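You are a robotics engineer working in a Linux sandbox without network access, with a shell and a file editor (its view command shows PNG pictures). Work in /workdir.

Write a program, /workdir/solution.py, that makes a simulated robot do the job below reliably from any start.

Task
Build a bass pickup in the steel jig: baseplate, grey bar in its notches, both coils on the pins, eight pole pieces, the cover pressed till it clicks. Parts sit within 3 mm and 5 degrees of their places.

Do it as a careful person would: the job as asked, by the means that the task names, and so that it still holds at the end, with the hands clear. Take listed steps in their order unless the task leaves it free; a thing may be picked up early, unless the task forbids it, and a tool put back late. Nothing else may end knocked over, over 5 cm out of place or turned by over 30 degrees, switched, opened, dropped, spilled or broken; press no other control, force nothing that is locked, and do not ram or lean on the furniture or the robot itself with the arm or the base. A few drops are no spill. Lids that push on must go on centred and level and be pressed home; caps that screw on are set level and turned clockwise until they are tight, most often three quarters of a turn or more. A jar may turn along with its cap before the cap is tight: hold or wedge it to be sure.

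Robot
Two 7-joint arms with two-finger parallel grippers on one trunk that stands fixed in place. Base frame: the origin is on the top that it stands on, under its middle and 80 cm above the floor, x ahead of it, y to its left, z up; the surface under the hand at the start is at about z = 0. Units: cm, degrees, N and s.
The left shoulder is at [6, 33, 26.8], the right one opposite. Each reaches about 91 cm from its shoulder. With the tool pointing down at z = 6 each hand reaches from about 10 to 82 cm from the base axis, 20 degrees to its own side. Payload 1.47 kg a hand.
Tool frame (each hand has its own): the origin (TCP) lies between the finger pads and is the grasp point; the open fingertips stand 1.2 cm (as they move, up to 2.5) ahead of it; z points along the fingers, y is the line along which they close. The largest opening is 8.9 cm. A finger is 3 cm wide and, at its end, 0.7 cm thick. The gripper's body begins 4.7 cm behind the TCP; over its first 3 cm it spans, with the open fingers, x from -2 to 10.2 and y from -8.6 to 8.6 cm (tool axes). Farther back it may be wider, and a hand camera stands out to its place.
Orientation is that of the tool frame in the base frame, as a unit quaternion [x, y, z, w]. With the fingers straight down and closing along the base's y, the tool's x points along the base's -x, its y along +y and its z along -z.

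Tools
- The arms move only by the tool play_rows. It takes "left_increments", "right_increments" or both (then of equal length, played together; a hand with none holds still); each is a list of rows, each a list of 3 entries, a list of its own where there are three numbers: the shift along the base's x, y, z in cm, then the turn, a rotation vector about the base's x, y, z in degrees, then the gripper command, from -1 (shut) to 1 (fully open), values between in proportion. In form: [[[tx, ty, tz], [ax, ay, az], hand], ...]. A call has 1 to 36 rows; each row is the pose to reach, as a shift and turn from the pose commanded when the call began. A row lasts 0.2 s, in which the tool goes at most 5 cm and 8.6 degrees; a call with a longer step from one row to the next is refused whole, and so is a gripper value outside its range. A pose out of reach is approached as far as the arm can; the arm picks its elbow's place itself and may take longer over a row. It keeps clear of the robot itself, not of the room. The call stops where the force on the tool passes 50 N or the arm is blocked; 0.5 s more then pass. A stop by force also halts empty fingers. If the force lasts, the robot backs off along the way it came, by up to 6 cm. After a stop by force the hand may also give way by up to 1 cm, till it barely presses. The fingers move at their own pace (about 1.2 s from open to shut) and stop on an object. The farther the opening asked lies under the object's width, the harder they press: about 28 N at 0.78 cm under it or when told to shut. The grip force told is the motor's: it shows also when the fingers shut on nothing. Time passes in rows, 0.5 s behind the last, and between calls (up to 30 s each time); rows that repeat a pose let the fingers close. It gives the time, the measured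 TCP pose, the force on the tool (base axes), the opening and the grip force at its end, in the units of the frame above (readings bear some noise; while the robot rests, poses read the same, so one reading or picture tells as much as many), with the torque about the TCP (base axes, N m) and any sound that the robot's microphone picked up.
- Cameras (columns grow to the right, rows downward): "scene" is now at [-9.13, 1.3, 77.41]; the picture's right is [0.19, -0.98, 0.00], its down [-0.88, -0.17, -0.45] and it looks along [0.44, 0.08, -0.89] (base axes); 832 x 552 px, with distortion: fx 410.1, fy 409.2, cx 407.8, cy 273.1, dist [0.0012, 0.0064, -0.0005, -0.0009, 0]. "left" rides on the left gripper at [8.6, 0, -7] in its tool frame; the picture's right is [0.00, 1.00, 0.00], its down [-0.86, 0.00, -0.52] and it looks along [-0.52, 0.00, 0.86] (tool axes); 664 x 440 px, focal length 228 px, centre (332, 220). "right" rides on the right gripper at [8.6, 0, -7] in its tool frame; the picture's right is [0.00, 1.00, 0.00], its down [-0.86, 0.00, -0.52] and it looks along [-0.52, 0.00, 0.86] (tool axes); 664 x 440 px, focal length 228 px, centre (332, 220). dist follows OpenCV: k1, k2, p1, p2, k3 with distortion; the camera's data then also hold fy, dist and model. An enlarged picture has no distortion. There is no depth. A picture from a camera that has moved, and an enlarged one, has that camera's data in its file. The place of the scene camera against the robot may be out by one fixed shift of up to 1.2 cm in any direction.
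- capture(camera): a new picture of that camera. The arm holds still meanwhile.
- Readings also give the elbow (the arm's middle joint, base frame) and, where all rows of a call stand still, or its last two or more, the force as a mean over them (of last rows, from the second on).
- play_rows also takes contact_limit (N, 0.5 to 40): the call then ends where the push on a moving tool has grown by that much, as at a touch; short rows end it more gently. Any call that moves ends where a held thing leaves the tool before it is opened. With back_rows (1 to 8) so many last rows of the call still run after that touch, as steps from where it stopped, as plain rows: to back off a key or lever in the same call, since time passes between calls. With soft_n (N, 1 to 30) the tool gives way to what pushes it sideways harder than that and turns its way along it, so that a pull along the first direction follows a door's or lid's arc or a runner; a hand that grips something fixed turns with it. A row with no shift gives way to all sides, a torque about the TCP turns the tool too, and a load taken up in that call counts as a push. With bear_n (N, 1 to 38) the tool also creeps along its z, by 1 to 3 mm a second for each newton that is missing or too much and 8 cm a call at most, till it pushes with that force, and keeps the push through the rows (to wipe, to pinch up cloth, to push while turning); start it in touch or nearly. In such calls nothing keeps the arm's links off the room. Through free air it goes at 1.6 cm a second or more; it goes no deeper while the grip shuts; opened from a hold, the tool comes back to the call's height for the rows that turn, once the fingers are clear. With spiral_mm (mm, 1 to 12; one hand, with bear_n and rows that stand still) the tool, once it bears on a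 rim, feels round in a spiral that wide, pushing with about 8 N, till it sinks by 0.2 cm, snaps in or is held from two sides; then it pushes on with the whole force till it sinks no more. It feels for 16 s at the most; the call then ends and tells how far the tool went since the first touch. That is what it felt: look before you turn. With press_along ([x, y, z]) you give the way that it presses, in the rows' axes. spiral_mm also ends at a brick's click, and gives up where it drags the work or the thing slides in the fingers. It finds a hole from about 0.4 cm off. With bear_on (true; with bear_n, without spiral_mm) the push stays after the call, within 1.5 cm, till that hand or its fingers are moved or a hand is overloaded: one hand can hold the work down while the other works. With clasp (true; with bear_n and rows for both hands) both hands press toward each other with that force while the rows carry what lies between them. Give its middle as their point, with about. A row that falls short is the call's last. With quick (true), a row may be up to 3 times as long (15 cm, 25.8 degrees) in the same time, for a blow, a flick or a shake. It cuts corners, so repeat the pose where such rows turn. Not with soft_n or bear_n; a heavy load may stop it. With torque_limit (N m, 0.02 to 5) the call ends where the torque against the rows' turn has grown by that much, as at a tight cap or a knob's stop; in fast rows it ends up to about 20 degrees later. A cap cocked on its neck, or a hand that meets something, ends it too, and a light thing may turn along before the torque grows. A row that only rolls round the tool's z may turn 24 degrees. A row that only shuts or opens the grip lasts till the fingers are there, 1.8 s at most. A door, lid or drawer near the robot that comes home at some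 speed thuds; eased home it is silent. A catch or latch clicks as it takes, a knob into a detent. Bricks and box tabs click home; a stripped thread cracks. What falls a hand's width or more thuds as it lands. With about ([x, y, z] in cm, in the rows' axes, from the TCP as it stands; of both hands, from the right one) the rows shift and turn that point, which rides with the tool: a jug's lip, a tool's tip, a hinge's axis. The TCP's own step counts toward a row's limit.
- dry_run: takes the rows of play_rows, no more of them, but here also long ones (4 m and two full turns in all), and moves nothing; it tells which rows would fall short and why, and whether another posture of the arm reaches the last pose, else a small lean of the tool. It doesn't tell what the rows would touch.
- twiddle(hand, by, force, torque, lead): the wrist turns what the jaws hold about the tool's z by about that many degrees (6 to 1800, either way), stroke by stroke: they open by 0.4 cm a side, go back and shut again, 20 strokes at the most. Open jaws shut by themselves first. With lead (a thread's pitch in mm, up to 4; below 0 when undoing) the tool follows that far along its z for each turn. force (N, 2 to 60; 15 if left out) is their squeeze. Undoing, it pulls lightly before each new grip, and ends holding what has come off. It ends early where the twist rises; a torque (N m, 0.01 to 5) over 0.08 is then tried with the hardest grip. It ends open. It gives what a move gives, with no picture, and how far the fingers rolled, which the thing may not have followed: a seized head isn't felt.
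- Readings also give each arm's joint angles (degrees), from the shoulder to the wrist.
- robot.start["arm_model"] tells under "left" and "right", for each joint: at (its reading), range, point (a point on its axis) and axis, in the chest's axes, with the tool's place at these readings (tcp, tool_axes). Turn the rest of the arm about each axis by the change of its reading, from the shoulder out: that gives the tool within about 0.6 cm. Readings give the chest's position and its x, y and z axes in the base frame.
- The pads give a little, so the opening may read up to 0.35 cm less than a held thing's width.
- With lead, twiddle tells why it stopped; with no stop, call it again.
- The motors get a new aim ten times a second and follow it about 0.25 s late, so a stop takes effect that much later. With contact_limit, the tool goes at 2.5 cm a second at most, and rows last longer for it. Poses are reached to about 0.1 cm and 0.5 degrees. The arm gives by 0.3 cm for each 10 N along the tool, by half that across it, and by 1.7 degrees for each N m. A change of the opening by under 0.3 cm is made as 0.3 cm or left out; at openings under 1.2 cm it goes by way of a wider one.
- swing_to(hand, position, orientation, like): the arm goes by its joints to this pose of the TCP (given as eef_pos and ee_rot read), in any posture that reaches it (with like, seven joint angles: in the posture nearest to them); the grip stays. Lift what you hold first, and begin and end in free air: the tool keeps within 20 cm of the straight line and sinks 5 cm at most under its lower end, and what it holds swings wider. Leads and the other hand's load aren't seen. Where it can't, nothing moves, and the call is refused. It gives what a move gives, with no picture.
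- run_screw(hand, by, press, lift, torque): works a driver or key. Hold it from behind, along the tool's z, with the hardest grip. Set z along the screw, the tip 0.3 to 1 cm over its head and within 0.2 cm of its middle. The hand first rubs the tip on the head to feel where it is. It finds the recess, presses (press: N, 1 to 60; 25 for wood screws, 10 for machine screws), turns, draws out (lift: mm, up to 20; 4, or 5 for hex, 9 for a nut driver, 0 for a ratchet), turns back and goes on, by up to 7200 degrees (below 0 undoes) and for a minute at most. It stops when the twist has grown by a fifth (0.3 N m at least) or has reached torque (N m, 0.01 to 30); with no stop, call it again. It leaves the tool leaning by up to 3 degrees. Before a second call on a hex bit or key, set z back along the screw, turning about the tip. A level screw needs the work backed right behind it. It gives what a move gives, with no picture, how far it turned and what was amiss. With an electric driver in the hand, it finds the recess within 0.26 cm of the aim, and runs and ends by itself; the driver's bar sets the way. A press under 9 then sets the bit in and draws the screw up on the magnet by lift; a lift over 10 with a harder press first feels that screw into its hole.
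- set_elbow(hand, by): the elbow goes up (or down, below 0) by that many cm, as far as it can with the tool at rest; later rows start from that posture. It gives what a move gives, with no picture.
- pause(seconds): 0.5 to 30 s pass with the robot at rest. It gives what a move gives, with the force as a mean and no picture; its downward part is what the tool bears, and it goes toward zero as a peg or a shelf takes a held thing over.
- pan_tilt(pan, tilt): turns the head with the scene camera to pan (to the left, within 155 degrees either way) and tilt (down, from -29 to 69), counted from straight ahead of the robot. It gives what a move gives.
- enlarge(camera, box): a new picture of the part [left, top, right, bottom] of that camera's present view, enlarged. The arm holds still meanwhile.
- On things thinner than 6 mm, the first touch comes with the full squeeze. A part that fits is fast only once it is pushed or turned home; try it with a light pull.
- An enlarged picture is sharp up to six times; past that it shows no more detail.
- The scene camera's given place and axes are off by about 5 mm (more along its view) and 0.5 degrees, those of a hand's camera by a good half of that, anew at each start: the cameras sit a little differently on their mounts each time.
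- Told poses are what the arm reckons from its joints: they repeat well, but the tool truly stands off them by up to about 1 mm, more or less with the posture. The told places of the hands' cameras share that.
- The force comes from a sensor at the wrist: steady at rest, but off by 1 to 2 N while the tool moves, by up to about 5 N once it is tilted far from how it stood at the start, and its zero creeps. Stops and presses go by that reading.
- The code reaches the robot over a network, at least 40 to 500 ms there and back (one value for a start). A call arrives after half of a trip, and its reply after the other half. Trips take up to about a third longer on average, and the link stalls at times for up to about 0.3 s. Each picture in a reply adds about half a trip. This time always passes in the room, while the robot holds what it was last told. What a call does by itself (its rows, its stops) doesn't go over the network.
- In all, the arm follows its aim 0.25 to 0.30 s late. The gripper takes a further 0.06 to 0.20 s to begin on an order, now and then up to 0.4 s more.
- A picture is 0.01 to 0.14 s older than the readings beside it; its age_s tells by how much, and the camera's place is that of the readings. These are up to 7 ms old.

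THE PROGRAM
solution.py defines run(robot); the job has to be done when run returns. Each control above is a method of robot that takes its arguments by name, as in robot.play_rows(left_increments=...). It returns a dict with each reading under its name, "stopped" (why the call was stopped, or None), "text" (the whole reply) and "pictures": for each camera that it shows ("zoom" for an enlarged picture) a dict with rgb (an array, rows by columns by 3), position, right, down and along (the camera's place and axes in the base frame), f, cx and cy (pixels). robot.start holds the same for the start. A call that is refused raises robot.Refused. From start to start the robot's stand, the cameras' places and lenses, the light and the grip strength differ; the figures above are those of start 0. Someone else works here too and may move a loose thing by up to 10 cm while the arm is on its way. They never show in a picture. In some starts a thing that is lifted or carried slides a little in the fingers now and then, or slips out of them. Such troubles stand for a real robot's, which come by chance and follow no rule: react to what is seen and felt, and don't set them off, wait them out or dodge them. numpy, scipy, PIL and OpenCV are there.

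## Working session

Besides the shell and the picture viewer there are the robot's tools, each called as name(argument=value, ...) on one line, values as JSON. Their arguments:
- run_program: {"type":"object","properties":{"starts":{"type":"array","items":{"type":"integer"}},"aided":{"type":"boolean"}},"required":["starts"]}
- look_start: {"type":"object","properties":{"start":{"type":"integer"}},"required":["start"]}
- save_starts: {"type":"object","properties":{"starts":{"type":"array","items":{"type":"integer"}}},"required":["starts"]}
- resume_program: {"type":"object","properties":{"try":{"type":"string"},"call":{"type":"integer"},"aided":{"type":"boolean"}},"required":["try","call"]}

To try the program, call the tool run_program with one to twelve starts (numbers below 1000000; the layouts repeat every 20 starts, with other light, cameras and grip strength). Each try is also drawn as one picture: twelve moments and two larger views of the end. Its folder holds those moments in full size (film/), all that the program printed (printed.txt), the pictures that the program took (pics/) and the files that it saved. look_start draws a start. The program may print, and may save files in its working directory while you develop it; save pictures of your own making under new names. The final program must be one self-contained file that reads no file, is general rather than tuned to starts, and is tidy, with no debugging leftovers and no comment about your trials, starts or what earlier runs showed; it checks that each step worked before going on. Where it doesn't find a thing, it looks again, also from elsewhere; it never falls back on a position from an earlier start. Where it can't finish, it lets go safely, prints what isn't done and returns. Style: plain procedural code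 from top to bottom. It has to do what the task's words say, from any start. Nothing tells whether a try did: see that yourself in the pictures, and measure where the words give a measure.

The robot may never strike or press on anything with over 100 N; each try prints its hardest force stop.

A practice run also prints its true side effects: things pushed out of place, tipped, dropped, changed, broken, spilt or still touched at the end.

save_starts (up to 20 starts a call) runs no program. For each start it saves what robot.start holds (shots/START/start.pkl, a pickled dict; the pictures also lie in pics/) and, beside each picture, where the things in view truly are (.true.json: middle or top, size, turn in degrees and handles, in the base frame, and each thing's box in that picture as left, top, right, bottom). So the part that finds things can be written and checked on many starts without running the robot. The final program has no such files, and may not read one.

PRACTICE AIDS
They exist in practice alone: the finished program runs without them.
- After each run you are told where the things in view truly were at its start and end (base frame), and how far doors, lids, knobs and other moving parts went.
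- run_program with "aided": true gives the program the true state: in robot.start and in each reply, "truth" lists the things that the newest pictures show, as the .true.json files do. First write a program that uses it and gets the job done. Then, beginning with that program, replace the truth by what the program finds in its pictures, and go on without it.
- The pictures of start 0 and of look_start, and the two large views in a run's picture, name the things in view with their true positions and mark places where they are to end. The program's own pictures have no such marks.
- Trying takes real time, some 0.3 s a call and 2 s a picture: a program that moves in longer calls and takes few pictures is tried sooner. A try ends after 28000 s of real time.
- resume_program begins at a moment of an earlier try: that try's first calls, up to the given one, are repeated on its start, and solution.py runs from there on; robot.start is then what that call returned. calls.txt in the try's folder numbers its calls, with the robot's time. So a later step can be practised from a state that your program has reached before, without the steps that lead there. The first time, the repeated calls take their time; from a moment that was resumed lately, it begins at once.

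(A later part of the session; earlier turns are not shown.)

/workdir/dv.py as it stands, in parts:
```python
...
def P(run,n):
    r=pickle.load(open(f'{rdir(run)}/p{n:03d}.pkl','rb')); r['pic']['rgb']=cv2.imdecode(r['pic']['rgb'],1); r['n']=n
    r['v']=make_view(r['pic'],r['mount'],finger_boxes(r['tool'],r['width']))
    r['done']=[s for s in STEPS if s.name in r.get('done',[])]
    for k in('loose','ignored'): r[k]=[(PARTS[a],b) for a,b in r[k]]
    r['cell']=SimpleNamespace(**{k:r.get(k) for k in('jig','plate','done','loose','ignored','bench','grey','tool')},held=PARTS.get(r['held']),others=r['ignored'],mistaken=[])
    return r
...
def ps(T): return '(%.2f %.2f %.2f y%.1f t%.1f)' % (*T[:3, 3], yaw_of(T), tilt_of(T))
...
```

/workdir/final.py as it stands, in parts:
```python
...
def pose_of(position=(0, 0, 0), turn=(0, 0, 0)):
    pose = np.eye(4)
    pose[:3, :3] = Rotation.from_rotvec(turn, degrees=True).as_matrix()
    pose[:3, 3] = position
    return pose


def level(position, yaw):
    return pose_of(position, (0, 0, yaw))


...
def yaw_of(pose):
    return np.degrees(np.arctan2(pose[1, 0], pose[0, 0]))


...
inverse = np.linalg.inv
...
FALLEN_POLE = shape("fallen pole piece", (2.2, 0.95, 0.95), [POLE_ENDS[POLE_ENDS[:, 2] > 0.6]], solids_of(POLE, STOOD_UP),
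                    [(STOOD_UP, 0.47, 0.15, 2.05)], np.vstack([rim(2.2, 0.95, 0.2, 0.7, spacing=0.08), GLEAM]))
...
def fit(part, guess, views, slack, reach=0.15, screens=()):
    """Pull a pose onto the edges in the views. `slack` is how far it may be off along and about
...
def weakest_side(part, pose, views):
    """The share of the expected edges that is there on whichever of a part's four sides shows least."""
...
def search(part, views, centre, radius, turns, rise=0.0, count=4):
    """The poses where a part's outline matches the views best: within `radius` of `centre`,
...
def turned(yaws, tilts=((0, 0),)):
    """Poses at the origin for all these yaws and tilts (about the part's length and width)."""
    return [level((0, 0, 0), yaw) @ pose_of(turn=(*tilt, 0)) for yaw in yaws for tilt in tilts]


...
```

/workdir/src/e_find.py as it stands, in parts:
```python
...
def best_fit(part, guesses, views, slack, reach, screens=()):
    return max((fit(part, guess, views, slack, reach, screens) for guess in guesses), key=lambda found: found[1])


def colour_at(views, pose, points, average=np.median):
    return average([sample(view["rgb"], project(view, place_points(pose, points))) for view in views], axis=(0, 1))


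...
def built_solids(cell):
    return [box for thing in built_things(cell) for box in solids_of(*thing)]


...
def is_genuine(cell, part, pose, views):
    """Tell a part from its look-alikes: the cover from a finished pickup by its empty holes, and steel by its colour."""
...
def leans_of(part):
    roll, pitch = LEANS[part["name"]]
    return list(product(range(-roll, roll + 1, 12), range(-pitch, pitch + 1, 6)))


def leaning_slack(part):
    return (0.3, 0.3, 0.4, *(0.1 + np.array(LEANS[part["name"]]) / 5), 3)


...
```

```bash
cd /workdir; tail -75 runs/038_start38/log.txt | cut -c1-190
```

```text
304 PIC 52 look_at<pick
304   best look_at<pick fallen pole piece 0.95 (26.88 -11.15 1.65 y88.9 t0.0) d [-0.06 -0.02  0.  ] [-0. -0.  0.]
308    . travel<pick  (26.89 -10.78 9.55 y90.0 t35.2) w 1.89 F [-0.1, -0.3, 0.1]   [-12, 23, 70, 150, -1, -7, -38]
312    . pick<fit_part  (26.86 -10.86 5.64 y90.0 t35.2) w 1.89 F [-0.2, -0.3, 0.5] 15 force on the tool changed  [2, 28, 55, 149, 0, -13, -41]
313    . pick<fit_part  (26.88 -10.84 5.76 y90.0 t35.2) w 1.89 F [-0.2, -0.6, 0.3]   [2, 27, 56, 149, 0, -13, -41]
313 PIC 53 look_at<pick
313   best look_at<pick fallen pole piece 1.00 (26.92 -11.12 1.65 y88.9 t0.0) d [0.04 0.03 0.  ] [ 0. -0.  0.]
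317    . travel<pick  (26.55 -11.10 9.52 y-180.0 t34.6) w 3.08 F [0.1, -0.3, 0.4]   [78, 37, 10, 101, 127, -54, -57]
321    . pick<fit_part  (26.54 -11.15 5.73 y179.9 t35.0) w 3.08 F [-0.1, -0.3, 0.9] 15 force on the tool changed  [80, 41, 9, 102, 124, -52, -52]
322    . pick<fit_part  (26.55 -11.13 5.85 y179.9 t35.0) w 3.08 F [0.1, -0.4, 0.4]   [80, 41, 9, 102, 124, -52, -52]
322 PIC 54 look_at<pick
322   best look_at<pick fallen pole piece 0.96 (26.86 -11.18 1.65 y88.9 t0.0) d [-0.06 -0.06  0.  ] [-0.  0. -0.]
326    . travel<pick  (26.87 -10.28 9.54 y90.0 t34.8) w 1.89 F [-0.4, -0.1, 0.3]   [-13, 22, 66, 150, -22, -6, -21]
330    . pick<fit_part  (26.87 -10.39 5.27 y90.2 t35.1) w 1.89 F [-0.2, -0.4, 0.7] 17 force on the tool changed  [4, 27, 48, 149, -19, -14, -25]
331    . pick<fit_part  (26.86 -10.36 5.37 y90.2 t35.1) w 1.89 F [-0.3, -0.3, 0.4]   [4, 27, 49, 149, -20, -14, -25]
331 PIC 55 look_at<pick
331   best look_at<pick fallen pole piece 0.95 (26.95 -11.13 1.65 y88.9 t0.0) d [0.09 0.05 0.  ] [ 0. -0.  0.]
335    . travel<pick  (26.13 -11.11 9.52 y179.9 t34.9) w 3.08 F [0.2, -0.3, 0.3]   [84, 36, 3, 101, 131, -53, -59]
339    . pick<fit_part  (26.12 -11.12 5.39 y-179.7 t35.0) w 3.08 F [-0.2, -0.3, 1.2] 17 force on the tool changed  [85, 41, 3, 101, 128, -50, -54]
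340    . pick<fit_part  (26.12 -11.13 5.50 y-179.7 t35.0) w 3.08 F [0.2, -0.4, 0.4]   [85, 41, 3, 101, 128, -50, -54]
340 PIC 56 look_at<pick
340   best look_at<pick fallen pole piece 0.97 (26.89 -11.18 1.65 y88.9 t0.0) d [-0.05 -0.05  0.  ] [-0.  0. -0.]
344    . travel<pick  (26.83 -11.33 9.54 y89.6 t35.1) w 1.89 F [-0.1, -0.4, 0.6]   [-9, 23, 63, 148, -25, -6, -18]
347    . pick<fit_part  (26.93 -11.35 5.85 y90.1 t35.1) w 1.89 F [-0.1, -0.1, 0.8] 15 force on the tool changed  [6, 26, 47, 147, -23, -13, -21]
348    . pick<fit_part  (26.81 -11.35 5.97 y90.1 t35.1) w 1.89 F [0.2, -0.4, 0.3]   [6, 26, 48, 147, -23, -12, -21]
348 PIC 57 look_at<pick
348   best look_at<pick fallen pole piece 1.00 (26.96 -11.15 1.66 y88.9 t0.0) d [0.06 0.04 0.  ] [ 0. -0.  0.]
352    . travel<pick  (27.12 -11.14 9.55 y180.0 t35.0) w 3.08 F [0.3, -0.5, 0.4]   [89, 37, -5, 99, 136, -50, -64]
356    . pick<fit_part  (27.15 -11.14 6.10 y180.0 t35.0) w 3.08 F [0.1, -0.7, 0.7] 14 force on the tool changed  [91, 41, -7, 100, 136, -46, -61]
357    . pick<fit_part  (27.18 -11.12 6.20 y180.0 t35.0) w 3.08 F [0.1, -0.5, 0.3]   [91, 41, -7, 100, 136, -46, -61]
357 PIC 58 look_at<pick
357   best look_at<pick fallen pole piece 0.94 (26.88 -11.20 1.66 y88.8 t0.0) d [-0.07 -0.06  0.  ] [-0.  0. -0.]
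361    . travel<pick  (26.83 -12.70 9.16 y88.9 t3.1) w 1.4 F [0.2, -0.2, 0.2]   [39, 58, 55, 74, 133, -74, -175]
364    . pick<fit_part  (26.81 -12.79 6.19 y89.0 t3.0) w 1.35 F [-0.1, -0.1, 1.6] 13 force on the tool changed  [40, 60, 54, 76, 131, -71, -174]
365    . pick<fit_part  (26.81 -12.79 6.20 y89.0 t3.0) w 1.35 F [-0.2, -0.2, 0.9]   [40, 60, 54, 76, 131, -71, -174]
365 PIC 59 look_at<pick
365   best look_at<pick fallen pole piece 0.98 (26.97 -11.18 1.66 y89.0 t0.0) d [0.09 0.02 0.  ] [ 0.  -0.   0.2]
367    . travel<pick  (26.97 -9.76 9.21 y88.9 t0.2) w 1.4 F [0.0, -0.5, 0.3]   [30, 52, 58, 88, 134, -66, -173]
370    . pick<fit_part  (27.02 -9.74 6.29 y88.9 t0.2) w 1.35 F [-0.3, 0.1, 1.3] 12 force on the tool changed  [31, 54, 56, 90, 131, -64, -172]
371    . pick<fit_part  (27.02 -9.75 6.41 y88.9 t0.2) w 1.4 F [-0.1, -0.3, 0.7]   [31, 54, 57, 90, 131, -64, -172]
371 PIC 60 look_at<pick
371   best look_at<pick fallen pole piece 0.99 (26.95 -11.18 1.66 y89.1 t0.0) d [-0.01  0.    0.  ] [0.  0.  0.1]
373    . travel<pick  (26.96 -10.08 9.13 y90.3 t0.5) w 1.35 F [0.0, -0.3, 0.2]   [30, 52, 58, 89, 133, -66, -171]
377    . pick<fit_part  (26.90 -10.06 4.90 y90.3 t0.2) w 1.4 F [-0.1, -0.3, 1.3] 17 force on the tool changed  [32, 56, 56, 90, 130, -63, -169]
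378    . pick<fit_part  (26.92 -10.06 4.99 y90.3 t0.2) w 1.4 F [-0.1, -0.3, 0.4]   [32, 55, 56, 90, 130, -63, -169]
378 PIC 61 look_at<pick
378   best look_at<pick fallen pole piece 0.98 (26.93 -11.18 1.66 y89.0 t0.0) d [-0.02 -0.    0.  ] [ 0.  -0.  -0.1]
382    . travel<pick  (25.90 -11.16 9.24 y-179.9 t0.3) w 2.67 F [0.1, -0.2, 0.2]   [42, 46, 41, 84, 148, -62, -91]
385    . pick<fit_part  (25.80 -11.21 5.48 y-180.0 t0.4) w 2.67 F [0.1, 0.0, 1.1] 14 force on the tool changed  [44, 49, 38, 85, 148, -58, -90]
386    . pick<fit_part  (25.79 -11.21 5.62 y-180.0 t0.4) w 2.67 F [0.1, -0.3, 0.3]   [44, 49, 38, 85, 148, -58, -90]
386 PIC 62 look_at<pick
386   best look_at<pick fallen pole piece 0.99 (26.91 -11.17 1.67 y88.8 t0.0) d [-0.02  0.01  0.  ] [-0.   0.  -0.2]
390    . travel<pick  (26.92 -12.27 9.20 y90.1 t0.6) w 1.49 F [0.1, -0.5, 0.5]   [34, 57, 60, 81, 130, -71, -172]
393    . pick<fit_part  (26.93 -12.30 6.26 y90.2 t0.2) w 1.49 F [-0.2, 0.0, 1.3] 12 force on the tool changed  [35, 58, 57, 82, 129, -67, -170]
394    . pick<fit_part  (26.93 -12.31 6.27 y90.2 t0.2) w 1.49 F [0.0, -0.3, 0.7]   [35, 58, 57, 82, 129, -67, -170]
394 PIC 63 look_at<pick
394   best look_at<pick fallen pole piece 0.97 (26.95 -11.20 1.67 y89.0 t0.0) d [ 0.04 -0.02  0.  ] [ 0.  -0.   0.1]
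398    . travel<pick  (27.99 -11.16 9.23 y179.8 t0.2) w 2.67 F [-0.2, -0.4, 0.5]   [41, 48, 40, 81, 147, -63, -93]
401    . pick<fit_part  (28.01 -11.19 6.26 y-179.7 t0.2) w 2.67 F [0.1, 0.0, 1.5] 12 force on the tool changed  [41, 50, 40, 82, 146, -60, -92]
402    . pick<fit_part  (28.11 -11.19 6.34 y-179.8 t0.1) w 2.67 F [-0.1, -0.4, 0.3]   [41, 50, 40, 82, 146, -60, -92]
402 PIC 64 look_at<pick
402   best look_at<pick fallen pole piece 0.94 (26.91 -11.18 1.67 y88.9 t0.0) d [-0.04  0.02  0.  ] [-0.   0.  -0.1]
406    . travel<pick  (26.80 -10.86 9.62 y89.9 t34.6) w 1.49 F [0.0, -0.1, 0.4]   [-1, 33, 74, 126, 122, -18, -157]
410    . pick<fit_part  (26.99 -10.76 4.61 y90.2 t35.2) w 1.49 F [-0.1, -0.1, 0.6]   [18, 26, 50, 130, 118, -3, -149]
410 PIC 65 look_at<pick
410   best look_at<pick fallen pole piece 0.96 (26.95 -11.15 1.67 y88.9 t0.0) d [0.04 0.02 0.  ] [ 0. -0. -0.]
413    . set_fingers<pick  (27.00 -10.75 4.61 y90.2 t35.2) w 0.97 F [-0.2, -0.1, 0.7]   [18, 26, 50, 130, 118, -3, -149]
414    . carry<carry  (27.04 -10.79 9.76 y90.2 t35.2) w 0.97 F [0.0, -0.4, 0.5]   [-4, 36, 78, 129, 112, -20, -148]
418    . carry<carry  (32.72 14.31 9.81 y90.8 t35.0) w 0.97 F [-0.1, -0.3, 0.3]   [-51, 118, 111, 150, 90, -89, -176]
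420    . run<run  (32.67 14.13 8.66 y91.3 t35.0) w 0.97 F [-0.1, -0.4, 0.4]   [-53, 118, 108, 151, 88, -88, -176]
422    . run<run  (32.52 14.23 7.49 y92.3 t34.7) w 0.97 F [-0.1, -0.5, 0.5]   [-58, 103, 102, 152, 92, -72, -175]
423    . set_fingers<let_go  (32.53 14.22 7.49 y92.3 t34.7) w 1.81 F [0.0, -0.4, 0.6]   [-58, 103, 102, 152, 92, -72, -175]
424    . let_go<run  (32.58 14.11 11.82 y91.4 t34.6) w 1.81 F [0.3, -0.6, 0.3]   [-56, 99, 111, 150, 100, -74, -174]
426    . run<run  (32.59 14.16 23.73 y91.4 t34.6) w 1.81 F [0.0, -0.1, 0.2]   [-50, 88, 129, 138, 118, -78, -173]
426 REAL {'pan_': 2, 'capt': 2, 'enla': 59, 'play': 300, 'swin': 11, 'playC': 144} cpu 34
```

```bash
cd /workdir; grep -n -E "DROPPED|CHOSE|CONFIRM fallen.*\(|CONFIRM pole.*\(" runs/038_start41/log.txt | cut -c1-150; python - <<'E'
import re
L=open('/workdir/runs/038_start41/log.txt').read().splitlines()
for i,l in enumerate(L):
    m=re.search(r'\((-?\d+\.\d+) (-?\d+\.\d+) (-?\d+\.\d+) y',l)
    if m and ('found' in l or 'best confirm' in l) and abs(float(m.group(1))-23.7)<1.5 and abs(float(m.group(2))+6.6)<1.5: print(i,l[:140])
E
```

```text
55:66 CHOSE baseplate (34.67 26.49 1.59 y90.0 t0.0)
83:113 CHOSE baseplate (34.67 26.51 1.59 y90.1 t0.0)
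108:143 CHOSE bar (20.76 26.49 2.33 y90.0 t0.0)
124:172 CHOSE bar (34.72 26.49 1.59 y-90.0 t0.0)
151:205 CHOSE coil (31.66 15.96 1.59 y-0.1 t0.0)
176:234 CHOSE coil (26.66 26.49 1.59 y89.9 t0.0)
201:262 CHOSE pole piece (24.84 -8.97 1.59 y90.0 t0.0)
233:290 CHOSE pole piece (20.63 -8.96 1.59 y90.0 t0.0)
265:318 CHOSE pole piece (24.85 -13.19 1.59 y90.0 t0.0)
276:334 DROPPED pole piece 5 10 (28.47 -1.05 10.79 y-90.3 t0.3)
308:359 CONFIRM pole piece weak 0.98 (27.83 -3.49 3.88 y90.0 t0.0)
309:359 CHOSE pole piece (27.83 -3.49 3.88 y90.0 t0.0)
320:376 DROPPED pole piece 4 5 (29.49 2.47 10.84 y-90.5 t0.1)
352:397 CONFIRM fallen pole piece weak 0.74 (27.98 2.72 5.68 y44.9 t6.6)
353:397 CHOSE fallen pole piece (27.98 2.72 5.68 y44.9 t6.6)
372:438 CHOSE pole piece (20.63 -13.18 1.59 y90.0 t0.0)
383:453 DROPPED pole piece 3 10 (25.59 -4.40 10.78 y-90.3 t0.4)
1162:1270 CHOSE pole piece (24.85 -17.43 1.59 y90.0 t0.0)
1194:1312 CHOSE pole piece (20.65 -17.42 1.59 y90.0 t0.0)
1226:1342 CHOSE fallen pole piece (34.72 26.46 1.59 y89.9 t0.0)
1264:1389 CHOSE pole piece (24.84 -21.64 1.59 y90.0 t0.0)
1296:1420 CHOSE pole piece (20.66 -21.62 1.59 y90.0 t0.0)
1439:1558 CONFIRM fallen pole piece weak 0.25 (27.07 5.08 3.81 y149.9 t35.8)
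1440:1558 CHOSE fallen pole piece (27.07 5.08 3.81 y149.9 t35.8)
1886:2032 CONFIRM fallen pole piece weak 0.28 (26.99 1.50 6.07 y91.2 t43.3)
1887:2032 CHOSE fallen pole piece (26.99 1.50 6.07 y91.2 t43.3)
2399:2542 CONFIRM fallen pole piece weak 0.23 (27.02 1.12 3.87 y139.9 t35.6)
2400:2542 CHOSE fallen pole piece (27.02 1.12 3.87 y139.9 t35.6)
453 509   found fallen pole piece 0.00/0.00 (23.67 -6.52 1.91 y60.0 t0.0) ok
460 519   best confirm<confirm fallen pole piece 0.57 (23.55 -6.68 1.83 y60.7 t10.8) d [-0.12 -0.16 -0.08] [-9.4  5.4  0.7]
461 519   found fallen pole piece 0.57/0.16 (23.55 -6.68 1.83 y60.7 t10.8) FAKE
547 605   found pole piece 0.57/0.39 (23.35 -7.39 0.79 y90.0 t0.0) ok
1333 1457   found fallen pole piece 0.00/0.00 (23.70 -6.53 1.91 y60.0 t0.0) ok
1340 1469   best confirm<confirm fallen pole piece 0.65 (23.60 -6.49 1.63 y63.0 t14.3) d [-0.1   0.03 -0.28] [-12.3   7.1   2.9]
1341 1469   found fallen pole piece 0.65/0.48 (23.60 -6.49 1.63 y63.0 t14.3) FAKE
1574 1731   found pole piece 0.54/0.41 (23.32 -7.53 0.93 y90.0 t0.0) ok
2018 2156   found fallen pole piece 0.00/0.00 (23.72 -6.52 1.54 y80.0 t0.0) ok
2025 2167   best confirm<confirm fallen pole piece 0.36 (23.46 -6.17 1.73 y83.7 t9.7) d [-0.26  0.35  0.19] [-9.5  2.1  3.7]
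2026 2167   found fallen pole piece 0.36/0.00 (23.46 -6.17 1.73 y83.7 t9.7) FAKE
2086 2233   found pole piece 0.54/0.39 (23.33 -7.55 0.96 y90.0 t0.0) ok
2539 2672   found fallen pole piece 0.00/0.00 (23.70 -6.52 1.54 y80.0 t0.0) ok
2546 2682   best confirm<confirm fallen pole piece 0.35 (23.76 -6.54 1.64 y77.6 t8.6) d [ 0.06 -0.02  0.1 ] [ 8.5 -1.5 -2.3]
2547 2682   found fallen pole piece 0.35/0.00 (23.76 -6.54 1.64 y77.6 t8.6) FAKE
2614 2740   found pole piece 0.53/0.35 (23.29 -7.61 1.03 y90.0 t0.0) ok
```

```bash
cd /workdir; cat sh.py; sed -n 453,462p runs/038_start41/log.txt | cut -c1-150;  sed -n 1333,1342p runs/038_start41/log.txt | cut -c1-150; sed -n 195,232p runs/038_start38/log.txt | cut -c1-170
```

```text
from dv import *
run,cols,sc=sys.argv[1],int(sys.argv[2]),float(sys.argv[3]); ims=[]
for n in sys.argv[4:]:
    rr,_,k=n.rpartition(':'); r=P(rr or run,int(k)); im=draw(r['v'],[]); cv2.putText(im,n+' '+r['who'],(5,20),0,.7,(0,0,255),2); ims.append(im)
sheet(ims,cols,sc=sc)
509 PIC 95 overlook<search_area
509   found fallen pole piece 0.00/0.00 (23.67 -6.52 1.91 y60.0 t0.0) ok
515    . travel<overlook  (21.65 -6.59 12.27 y90.1 t0.2) w 8.88 F [-0.8, -0.4, 0.0]   [10, 1, 58, 135, -2, 45, -20]
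515 PIC 96 overlook<confirm
517    . travel<overlook  (25.70 -11.50 12.27 y90.0 t0.3) w 8.88 F [-0.9, -0.4, -0.4]   [14, 18, 55, 122, -20, 49, -10]
517 PIC 97 overlook<confirm
519    . travel<overlook  (29.70 -6.48 12.26 y89.8 t0.2) w 8.88 F [-0.7, -0.2, -0.6]   [4, 12, 56, 127, -14, 47, -21]
519 PIC 98 overlook<confirm
519   best confirm<confirm fallen pole piece 0.57 (23.55 -6.68 1.83 y60.7 t10.8) d [-0.12 -0.16 -0.08] [-9.4  5.4  0.7]
519   found fallen pole piece 0.57/0.16 (23.55 -6.68 1.83 y60.7 t10.8) FAKE
1457 PIC 330 overlook<search_area
1457   found fallen pole piece 0.00/0.00 (23.70 -6.53 1.91 y60.0 t0.0) ok
1464    . travel<overlook  (21.84 -6.57 12.24 y90.1 t0.3) w 8.88 F [0.5, -1.2, 0.8]   [28, 1, 40, 135, -1, 44, -21]
1464 PIC 331 overlook<confirm
1467    . travel<overlook  (25.53 -11.57 12.26 y89.8 t0.3) w 8.88 F [0.1, -0.8, 0.7]   [30, 14, 38, 122, -11, 48, -16]
1467 PIC 332 overlook<confirm
1469    . travel<overlook  (29.68 -6.46 12.22 y89.8 t0.4) w 8.88 F [0.2, -0.9, 0.7]   [24, 8, 36, 128, -7, 46, -26]
1469 PIC 333 overlook<confirm
1469   best confirm<confirm fallen pole piece 0.65 (23.60 -6.49 1.63 y63.0 t14.3) d [-0.1   0.03 -0.28] [-12.3   7.1   2.9]
1469   found fallen pole piece 0.65/0.48 (23.60 -6.49 1.63 y63.0 t14.3) FAKE
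243   pole 3 0 0.54 [ 0.01 -0.04 -0.12] blue 0.03 [24  5  1] [41 38 34]
243   pole 4 0 0.62 [-0.03 -0.05 -0.14] blue 0.01 [30  4  0] [46 44 41]
243   pole 5 0 0.63 [ 0.01 -0.04 -0.11] blue 0.04 [28  5  1] [43 40 37]
243   pole 6 0 0.61 [-0.01 -0.05 -0.1 ] blue 0.02 [32  6  1] [47 45 42]
243   pole 7 0 0.69 [-0.   -0.03 -0.19] blue 0.05 [30  5  2] [42 40 38]
243   pole 8 0 0.68 [-0.01 -0.04 -0.16] blue 0.04 [29  6  1] [45 43 41]
245    . travel<overlook  (26.63 -6.08 19.50 y90.2 t0.3) w 8.88 F [0.1, -0.2, 0.2]   [28, -4, 33, 126, 3, 57, -30]
245 PIC 40 overlook<search_area
247    . travel<overlook  (30.64 -11.01 19.55 y90.2 t0.3) w 8.88 F [0.0, -0.7, 0.3]   [29, 10, 33, 112, -6, 60, -24]
247 PIC 41 overlook<search_area
249    . travel<overlook  (34.70 -6.02 19.53 y89.7 t0.5) w 8.88 F [0.0, -0.5, 0.2]   [24, 5, 31, 117, -3, 58, -35]
249 PIC 42 overlook<search_area
249   found fallen pole piece 0.00/0.00 (26.78 -11.15 1.40 y90.0 t0.0) ok
255    . travel<overlook  (24.71 -11.15 11.99 y90.0 t0.3) w 8.88 F [-0.2, -0.5, 0.4]   [33, 12, 35, 123, -10, 47, -16]
255 PIC 43 overlook<confirm
257    . travel<overlook  (28.84 -16.24 12.00 y90.0 t0.1) w 8.88 F [-0.2, -0.2, 0.2]   [36, 24, 32, 108, -16, 52, -14]
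257 PIC 44 overlook<confirm
259    . travel<overlook  (32.82 -11.02 11.90 y90.0 t0.1) w 8.88 F [0.0, -0.4, 0.1]   [29, 19, 32, 115, -13, 50, -22]
259 PIC 45 overlook<confirm
259   best confirm<confirm fallen pole piece 0.92 (26.90 -11.14 1.69 y88.9 t0.7) d [0.12 0.01 0.29] [ 0.7 -0.1 -1.1]
259   found fallen pole piece 0.92/0.83 (26.90 -11.14 1.69 y88.9 t0.7) ok
259 CONFIRM fallen pole piece weak 0.83 (26.90 -11.14 1.63 y88.9 t0.0)
259 CHOSE fallen pole piece (26.90 -11.14 1.63 y88.9 t0.0)
263    . travel<pick  (26.82 -11.20 9.20 y89.1 t0.2) w 1.89 F [0.2, -0.4, 0.3]   [32, 17, 34, 123, -14, 44, -16]
263 PIC 46 look_at<pick
263   best look_at<pick fallen pole piece 0.99 (26.94 -11.12 1.63 y88.7 t0.0) d [0.04 0.01 0.  ] [ 0.  -0.  -0.2]
264    . travel<pick  (26.95 -12.71 9.14 y88.6 t2.8) w 1.89 F [0.0, -0.4, 0.2]   [35, 21, 32, 117, -17, 49, -14]
267    . pick<fit_part  (26.92 -12.67 6.35 y88.5 t2.7) w 1.89 F [0.1, -0.8, 1.0] 11 force on the tool changed  [36, 24, 31, 118, -20, 45, -12]
268    . pick<fit_part  (26.92 -12.65 6.42 y88.6 t2.8) w 1.89 F [0.4, -0.4, 0.3]   [36, 24, 31, 118, -19, 45, -12]
268 PIC 47 look_at<pick
268   best look_at<pick fallen pole piece 0.95 (26.94 -11.11 1.63 y88.9 t0.0) d [0.   0.01 0.  ] [ 0.  -0.   0.2]
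270    . travel<pick  (27.04 -9.71 9.14 y89.0 t0.2) w 1.89 F [0.2, -0.4, 0.6]   [30, 15, 34, 126, -13, 43, -18]
273    . pick<fit_part  (26.91 -9.72 6.30 y89.0 t0.4) w 1.89 F [-0.3, -0.3, 1.0] 12 force on the tool changed  [32, 19, 32, 126, -16, 39, -15]
274    . pick<fit_part  (26.92 -9.74 6.40 y89.0 t0.3) w 1.89 F [0.0, -0.5, 0.5]   [32, 19, 32, 126, -16, 39, -16]
274 PIC 48 look_at<pick
274   best look_at<pick fallen pole piece 0.99 (26.93 -11.10 1.64 y89.0 t0.0) d [-0.01  0.02  0.  ] [ 0.  -0.   0.1]
276    . travel<pick  (26.87 -10.01 9.17 y90.0 t0.5) w 1.89 F [0.1, -0.2, 0.2]   [30, 15, 34, 125, -12, 42, -17]
279    . pick<fit_part  (26.98 -9.98 6.33 y90.0 t0.3) w 1.89 F [0.0, -0.4, 1.0] 12 force on the tool changed  [32, 19, 32, 126, -16, 38, -14]
```

```bash
cd /workdir; python sh.py 038_start41 3 0.9 96 97 98 038_start38:43 038_start38:44 038_start38:45
```

```text
(no output)
```

View /workdir/v/a.png

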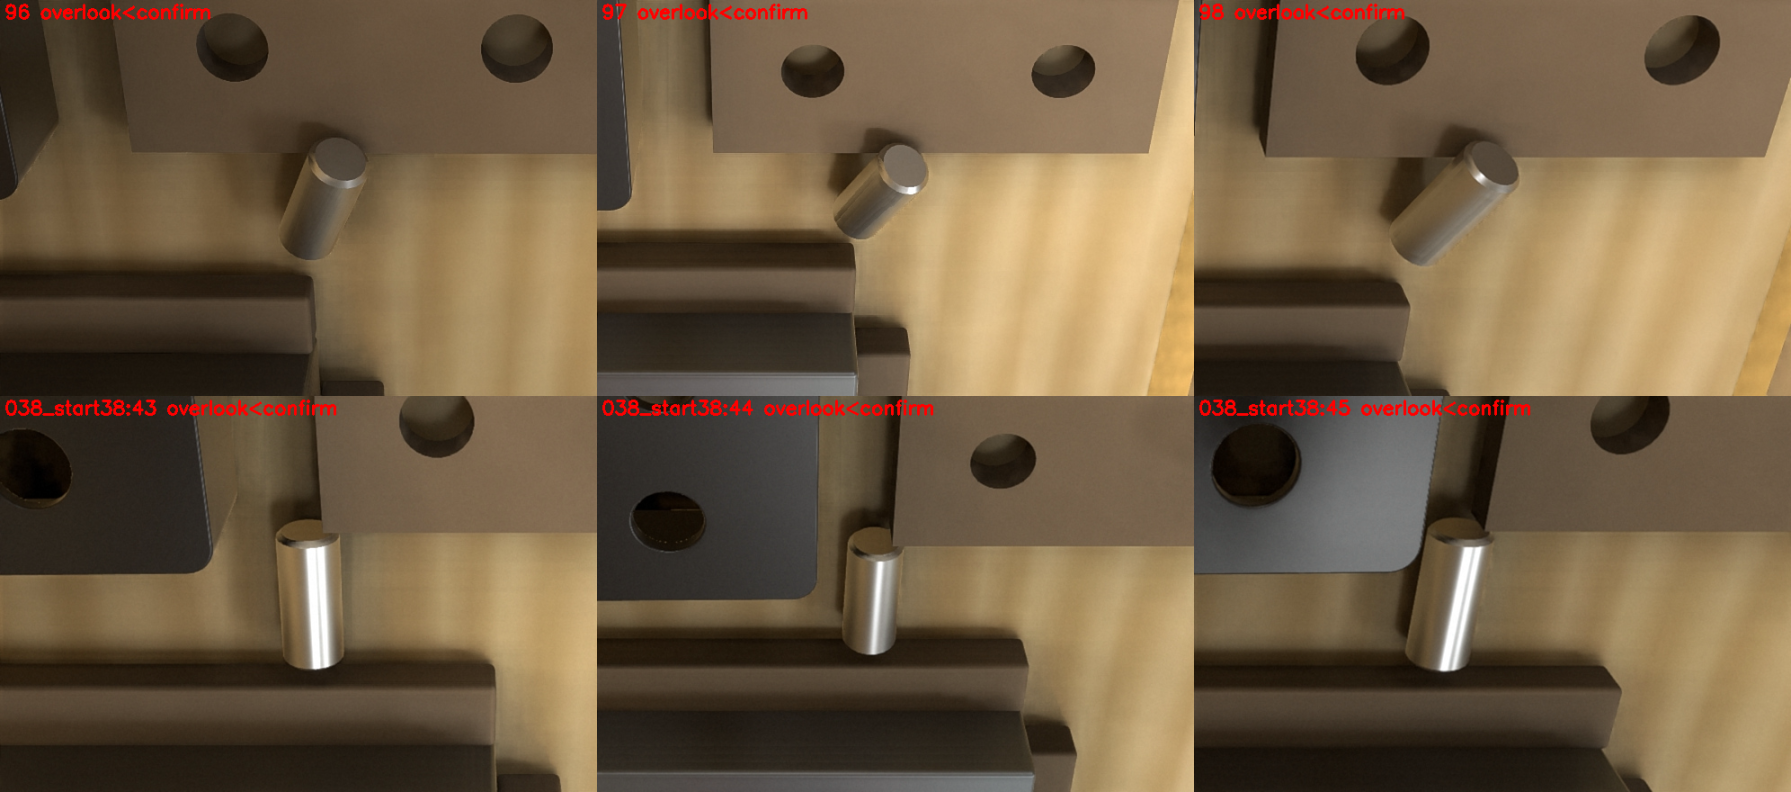

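```bash
cd /workdir; cat > t31.py <<'E'
from dv import *
run='038_start41'
for n,g in ((96,level((23.67,-6.52,1.91),60)),(331,level((23.7,-6.53,1.91),60))):
    rs=[P(run,k) for k in range(n,n+3)]; views=[r['v'] for r in rs]; cell=rs[0]['cell']
    part=FALLEN_POLE
    turns = turned(yaw_of(g) + np.array([-10, 0, 10]), leans_of(part))
    gs=search(part, views, g[:3, 3] - (0, 0, 1.5), 1.5, turns, 3, 8)
    for q in gs:
        p,s=fit(part,q,views,leaning_slack(part),.2,built_solids(cell)); print('srch',ps(q),ps(p),round(s,2),round(weakest_side(part,p,views),2))
    mid=pose_of((0,0,.475))
    for tip in range(-36,37,12):
        q=g@mid@pose_of(turn=(0,tip,0))@inverse(mid)
        for reach in (.2,.35):
            p,s=fit(part,q,views,leaning_slack(part),reach,built_solids(cell)); print(tip,reach,ps(p),round(s,2),round(weakest_side(part,p,views),2),is_genuine(cell,part,p,views))
E
python t31.py
```

```text
srch (23.65 -6.70 1.85 y60.0 t6.0) (23.58 -6.74 1.91 y59.6 t5.4) 0.51 0.23
srch (23.57 -6.06 1.21 y60.0 t0.0) (23.51 -6.27 1.36 y60.8 t10.9) 0.56 0.41
srch (23.49 -5.42 0.41 y60.0 t0.0) (23.46 -5.61 0.63 y57.6 t0.6) 0.39 0.21
srch (23.41 -7.34 2.17 y60.0 t30.0) (23.36 -7.28 2.27 y63.0 t26.2) 0.33 0.1
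srch (23.81 -6.14 3.29 y70.0 t36.0) (23.88 -6.24 3.58 y71.6 t37.5) 0.32 0.35
srch (24.05 -7.34 2.97 y60.0 t24.0) (23.86 -7.19 2.79 y65.5 t23.7) 0.47 0.4
srch (22.37 -5.10 3.29 y70.0 t18.0) (22.34 -5.13 3.13 y69.9 t18.9) 0.13 0.09
srch (24.61 -6.38 1.21 y70.0 t12.0) (24.57 -6.43 1.16 y70.3 t5.6) 0.35 0.15
-36 0.2 (23.88 -6.27 2.04 y60.8 t36.0) 0.35 0.26 False
-36 0.35 (23.88 -6.27 1.99 y60.7 t32.7) 0.36 0.28 False
-24 0.2 (23.77 -6.44 1.85 y59.6 t18.5) 0.41 0.25 False
-24 0.35 (23.69 -6.52 1.67 y60.3 t9.5) 0.51 0.57 False
-12 0.2 (23.65 -6.56 1.69 y59.3 t7.3) 0.53 0.55 False
-12 0.35 (23.66 -6.57 1.70 y59.6 t7.2) 0.52 0.55 False
0 0.2 (23.55 -6.68 1.83 y61.2 t11.6) 0.58 0.19 False
0 0.35 (23.63 -6.63 1.79 y58.5 t5.6) 0.53 0.58 False
12 0.2 (23.59 -6.76 1.97 y67.3 t20.7) 0.86 0.91 False
12 0.35 (23.60 -6.75 1.96 y67.2 t20.4) 0.87 0.91 False
24 0.2 (23.59 -6.76 1.97 y67.3 t20.9) 0.85 0.9 False
24 0.35 (23.59 -6.75 1.97 y67.2 t20.6) 0.86 0.91 False
36 0.2 (23.58 -6.76 1.99 y66.6 t21.4) 0.82 0.89 False
36 0.35 (23.58 -6.76 1.97 y67.1 t20.8) 0.86 0.89 False
srch (23.68 -6.71 1.85 y60.0 t6.0) (23.64 -6.61 1.80 y56.1 t4.0) 0.51 0.51
srch (23.68 -6.07 1.21 y60.0 t0.0) (23.60 -6.46 1.59 y62.6 t13.4) 0.61 0.46
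srch (23.52 -5.43 0.41 y60.0 t0.0) (23.50 -5.50 0.48 y58.3 t3.9) 0.39 0.13
srch (23.44 -7.35 2.17 y60.0 t30.0) (23.38 -7.25 2.16 y62.4 t26.1) 0.31 0.14
srch (22.40 -5.11 3.29 y70.0 t12.0) (22.39 -5.12 3.27 y71.2 t13.5) 0.12 0.1
srch (23.76 -6.63 3.13 y70.0 t36.0) (23.78 -6.59 3.04 y66.9 t42.1) 0.36 0.36
srch (23.60 -5.43 1.69 y70.0 t36.0) (23.53 -5.37 1.79 y69.9 t35.4) 0.24 0.18
srch (23.76 -5.99 3.13 y70.0 t36.0) (23.81 -6.15 3.46 y69.9 t37.9) 0.32 0.35
-36 0.2 (23.86 -6.29 1.91 y61.3 t33.7) 0.44 0.3 False
-36 0.35 (23.91 -6.24 2.00 y61.8 t33.7) 0.36 0.2 False
-24 0.2 (23.76 -6.46 1.80 y58.8 t17.3) 0.43 0.29 False
-24 0.35 (23.74 -6.49 1.76 y59.7 t13.7) 0.46 0.4 False
-12 0.2 (23.70 -6.57 1.77 y60.2 t8.8) 0.51 0.48 False
-12 0.35 (23.71 -6.54 1.72 y60.0 t9.0) 0.52 0.5 False
0 0.2 (23.60 -6.54 1.68 y59.9 t8.2) 0.6 0.14 False
0 0.35 (23.67 -6.61 1.78 y59.7 t6.4) 0.51 0.49 False
12 0.2 (23.64 -6.71 1.92 y67.8 t19.5) 0.88 0.92 False
12 0.35 (23.64 -6.72 1.93 y67.6 t19.5) 0.89 0.92 False
24 0.2 (23.64 -6.71 1.92 y67.7 t19.7) 0.87 0.91 False
24 0.35 (23.64 -6.72 1.94 y67.6 t19.7) 0.89 0.92 False
36 0.2 (23.63 -6.73 1.96 y66.7 t20.2) 0.86 0.88 False
36 0.35 (23.63 -6.73 1.96 y67.0 t20.0) 0.87 0.9 False
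```

```bash
cd /workdir; python - <<'E'
import glob,re
for f in sorted(glob.glob('runs/0[23]*/log.txt')):
    L=open(f).read().splitlines()
    for i,l in enumerate(L):
        m=re.search(r'best confirm<confirm fallen pole piece (\d\.\d+) (\(.*?\))',l)
        if m:
            c=next(x for x in L[i:i+5] if 'CONFIRM' in x); w=float(re.search(r'weak (\S+)',c).group(1))
            if (float(m.group(1))<0.74 and 'None' not in c) or (f>'runs/038' and float(m.group(1))>.66) or ('None' in c and w>.35 and '037_start35' not in f): print(f[5:-8],i,m.group(1),m.group(2),c.split('CONFIRM fallen pole piece')[1])
E
grep -n -E "DROPPED|CHOSE|CONFIRM" runs/038_start39/log.txt | cut -c1-120 | sed -n 5,30p
```

```text
025_start0 426 0.69 (24.43 -0.95 1.69 y34.6 t1.3)  weak 0.59 (24.43 -0.95 1.60 y34.6 t0.0)
026_start0 81 0.70 (28.23 -4.85 1.56 y1.8 t0.4)  weak 0.69 (28.23 -4.85 1.60 y1.8 t0.0)
037_start33 562 0.66 (34.80 21.26 1.58 y0.8 t0.3)  weak 0.71 None
037_start33 941 0.63 (34.87 21.21 1.66 y-0.6 t3.2)  weak 0.57 None
037_start33 953 0.71 (34.80 21.20 1.70 y0.8 t0.4)  weak 0.63 None
037_start35 1062 0.56 (29.87 -3.02 7.22 y91.3 t34.3)  weak 0.31 (29.87 -3.02 7.22 y91.3 t34.3)
037_start35 1187 0.67 (28.01 -2.82 5.84 y136.7 t8.4)  weak 0.60 (28.01 -2.82 5.84 y136.7 t8.4)
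037_start35 2215 0.55 (35.68 -22.88 4.37 y51.7 t40.3)  weak 0.33 (35.68 -22.88 4.37 y51.7 t40.3)
037_start37 273 0.72 (21.48 -9.45 1.62 y1.1 t3.0)  weak 0.75 (21.48 -9.45 1.61 y1.1 t0.0)
037_start37 322 0.66 (24.06 -10.44 1.71 y2.3 t3.5)  weak 0.58 (24.06 -10.44 1.61 y2.3 t0.0)
038_start38 213 0.92 (26.90 -11.14 1.69 y88.9 t0.7)  weak 0.83 (26.90 -11.14 1.63 y88.9 t0.0)
038_start39 268 0.70 (26.30 -11.65 1.68 y161.6 t2.4)  weak 0.70 (26.30 -11.65 1.60 y161.6 t0.0)
038_start39 512 0.79 (26.47 -6.11 5.85 y9.0 t0.6)  weak 0.69 (26.47 -6.11 5.85 y9.0 t0.0)
038_start40 245 0.85 (25.30 2.19 3.85 y69.3 t1.1)  weak 0.79 (25.30 2.19 3.85 y69.3 t0.0)
038_start41 349 0.83 (27.98 2.72 5.68 y44.9 t6.6)  weak 0.74 (27.98 2.72 5.68 y44.9 t6.6)
038_start41 945 0.67 (27.63 3.85 4.42 y-0.0 t25.8)  weak 0.13 None
038_start41 1158 0.88 (34.72 26.44 1.63 y89.9 t0.2)  weak 0.74 None
038_start41 1340 0.65 (23.60 -6.49 1.63 y63.0 t14.3)  weak 0.48 None
038_start41 1436 0.91 (27.07 5.08 3.81 y149.9 t35.8)  weak 0.25 (27.07 5.08 3.81 y149.9 t35.8)
038_start41 1500 0.97 (27.08 5.00 4.11 y150.0 t35.5)  weak 0.20 None
038_start41 1883 0.58 (26.99 1.50 6.07 y91.2 t43.3)  weak 0.28 (26.99 1.50 6.07 y91.2 t43.3)
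038_start41 1953 1.00 (27.01 3.13 4.16 y139.9 t35.6)  weak 0.14 None
038_start41 2396 1.00 (27.02 1.12 3.87 y139.9 t35.6)  weak 0.23 (27.02 1.12 3.87 y139.9 t35.6)
038_start41 2464 1.00 (27.00 3.11 3.85 y139.9 t35.8)  weak 0.14 None
038_start41 2474 1.00 (27.08 1.12 3.81 y150.0 t35.6)  weak 0.19 None
149:195 CHOSE coil (26.67 21.53 1.60 y89.9 t0.0)
174:225 CHOSE pole piece (24.84 -14.01 1.60 y90.0 t0.0)
185:240 DROPPED pole piece 3 7 (28.68 -6.00 10.81 y-89.9 t0.2)
217:262 CONFIRM fallen pole piece weak -1.00 None
227:271 CONFIRM pole piece weak 0.95 (27.73 -8.39 3.91 y90.0 t0.0)
228:271 CHOSE pole piece (27.73 -8.39 3.91 y90.0 t0.0)
239:287 DROPPED pole piece 1 4 (29.42 -4.35 10.92 y-90.0 t0.5)
271:311 CONFIRM fallen pole piece weak 0.70 (26.30 -11.65 1.60 y161.6 t0.0)
272:311 CHOSE fallen pole piece (26.30 -11.65 1.60 y161.6 t0.0)
425:568 CHOSE fallen pole piece (26.30 -11.65 1.60 y161.6 t0.0)
470:650 CHOSE pole piece (20.64 -14.00 1.60 y90.0 t0.0)
483:671 DROPPED pole piece 6 8 (29.44 -4.43 10.89 y-90.2 t0.3)
515:693 CONFIRM fallen pole piece weak 0.69 (26.47 -6.11 5.85 y9.0 t0.0)
516:693 CHOSE fallen pole piece (26.47 -6.11 5.85 y9.0 t0.0)
552:737 CHOSE pole piece (24.83 -18.22 1.60 y90.0 t0.0)
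584:766 CHOSE pole piece (20.64 -18.21 1.60 y90.0 t0.0)
616:795 CHOSE pole piece (24.82 -22.42 1.60 y90.0 t0.0)
648:824 CHOSE pole piece (20.64 -22.42 1.60 y90.0 t0.0)
680:854 CHOSE fallen pole piece (34.73 21.54 1.60 y-179.8 t0.0)
717:898 CHOSE pole piece (24.79 -26.64 1.60 y90.0 t0.0)
749:928 CHOSE pole piece (20.67 -26.61 1.60 y90.0 t0.0)
781:959 CHOSE cover (26.66 21.53 1.60 y89.6 t0.0)
```

```bash
cd /workdir; grep -n "best confirm<confirm fallen" runs/0[23]*/log.txt | awk '$7>0.58' | grep -E "\((4[0-9]\.|3[7-9]\.)" | cut -c1-140 | head -20; cat > t32.py <<'E'
from dv import *
import re
for f in sorted(glob.glob('runs/0[23]*/log.txt')):
    run=f[5:-8]
    if run<'035': continue
    L=open(f).read().splitlines(); n=0; seen=[]
    for i,l in enumerate(L):
        if ' PIC ' in l: n=int(l.split()[2])
        m=re.search(r'best confirm<confirm fallen pole piece (\d\.\d+) \((\S+) (\S+) (\S+) y(\S+) t(\S+)\)',l)
        if m and float(m.group(1))>0.58:
            x,y,z,yaw,t=map(float,m.groups()[1:])
            if any(np.hypot(x-a,y-b)<.5 for a,b in seen): continue
            seen.append((x,y))
            rs=[P(run,k) for k in range(n-2,n+1)]; views=[r['v'] for r in rs]; cell=rs[0]['cell']
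            g=level((x,y,z),yaw)
            p,s=best_fit(FALLEN_POLE,[g@pose_of(turn=(0,tip,0)) for tip in (0,15,-15,30,-30)],views,leaning_slack(FALLEN_POLE),.2,built_solids(cell))
            c=colour_at(views,p,list(product(np.linspace(-0.8, 0.8, 5), np.linspace(-0.25, 0.25, 7),[.85])),np.mean)/cell.grey
            print(run,n,ps(p),'%.2f %.2f'%(s,weakest_side(FALLEN_POLE,p,views)),is_genuine(cell,FALLEN_POLE,p,views),c)
E
python t32.py
```

```text
runs/035_start29/log.txt:360:1813   best confirm<confirm fallen pole piece 0.59 (46.38 19.22 0.30 y99.3 t2.9) d [ 0.05 -0.13  0.43] [ 2.8  0
runs/037_start33/log.txt:613:762   best confirm<confirm fallen pole piece 0.65 (41.46 -32.44 1.82 y79.4 t1.6) d [ 0.25  0.01 -0.5 ] [-1.6  0
runs/037_start35/log.txt:533:798   best confirm<confirm fallen pole piece 0.64 (41.51 -32.57 1.42 y78.1 t2.7) d [ 0.03  0.01 -0.22] [-2.6  0
035_start29 110 (46.38 19.23 0.32 y99.1 t4.0) 0.58 0.30 False [2.204 1.864 1.669]
035_start29 158 (26.68 1.41 3.44 y-10.5 t29.7) 0.87 0.17 False [1.962 1.842 1.396]
035_start29 197 (26.51 0.64 4.31 y109.4 t30.1) 0.63 0.20 True [2.121 2.098 1.832]
037_start33 49 (24.68 -10.41 1.61 y162.6 t0.9) 0.84 0.71 True [1.807 1.817 1.829]
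037_start33 145 (34.80 21.26 1.58 y1.2 t0.8) 0.66 0.71 True [2.171 2.172 2.164]
037_start33 163 (41.62 -32.47 1.48 y79.2 t0.7) 0.66 0.00 False [0.277 0.475 0.593]
037_start33 324 (26.95 0.20 3.94 y139.7 t29.8) 1.00 0.16 True [1.668 1.657 1.62 ]
037_start33 336 (26.75 -1.73 4.34 y150.2 t0.2) 0.69 0.16 False [1.486 1.464 1.412]
037_start33 447 (29.28 -3.58 4.68 y99.8 t32.7) 0.94 0.24 False [0.847 0.869 0.898]
037_start35 45 (28.77 -10.16 2.27 y86.2 t30.3) 0.80 0.63 False [1.708 1.574 1.354]
037_start35 153 (41.54 -32.52 1.31 y76.8 t0.8) 0.70 0.00 False [0.177 0.284 0.349]
037_start35 323 (26.86 -3.97 4.06 y160.4 t0.4) 0.85 0.09 False [1.305 1.31  1.352]
037_start35 341 (28.02 -2.83 5.84 y136.4 t7.9) 0.66 0.58 True [1.99  1.988 2.011]
037_start35 410 (26.78 -1.73 4.02 y150.1 t30.6) 0.66 0.10 False [1.434 1.443 1.476]
037_start36 61 (23.27 -11.09 1.66 y79.4 t0.2) 0.89 0.82 True [1.927 1.953 1.969]
037_start37 58 (21.45 -9.45 1.61 y2.1 t4.5) 0.71 0.71 True [2.164 2.194 2.182]
037_start37 69 (24.06 -10.46 1.73 y2.2 t3.8) 0.66 0.64 True [1.911 1.911 1.851]
038_start38 45 (26.90 -11.14 1.69 y88.9 t0.7) 0.92 0.84 True [2.157 2.158 2.141]
038_start39 58 (26.33 -11.63 1.69 y163.7 t0.4) 0.85 0.69 True [2.066 2.104 2.149]
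038_start39 106 (26.47 -6.11 5.85 y9.0 t0.9) 0.81 0.68 True [2.189 2.204 2.212]
038_start40 50 (25.30 2.19 3.85 y69.3 t1.1) 0.85 0.79 True [1.854 1.823 1.742]
038_start41 73 (27.98 2.73 5.68 y44.3 t7.4) 0.82 0.72 True [1.865 1.785 1.638]
038_start41 245 (27.54 3.82 4.55 y-0.8 t15.4) 0.76 0.21 False [0.728 0.713 0.712]
038_start41 302 (34.72 26.44 1.64 y89.9 t0.0) 0.88 0.73 False [1.813 1.764 1.682]
038_start41 333 (23.65 -6.72 1.97 y69.1 t24.2) 0.89 0.85 False [1.173 1.083 0.935]
038_start41 363 (27.06 5.18 3.90 y149.9 t29.7) 0.97 0.24 True [1.445 1.441 1.436]
038_start41 513 (27.00 3.23 4.25 y139.8 t29.8) 1.00 0.16 False [1.218 1.213 1.203]
038_start41 645 (27.01 1.19 3.94 y139.8 t29.9) 1.00 0.13 True [1.603 1.601 1.582]
```

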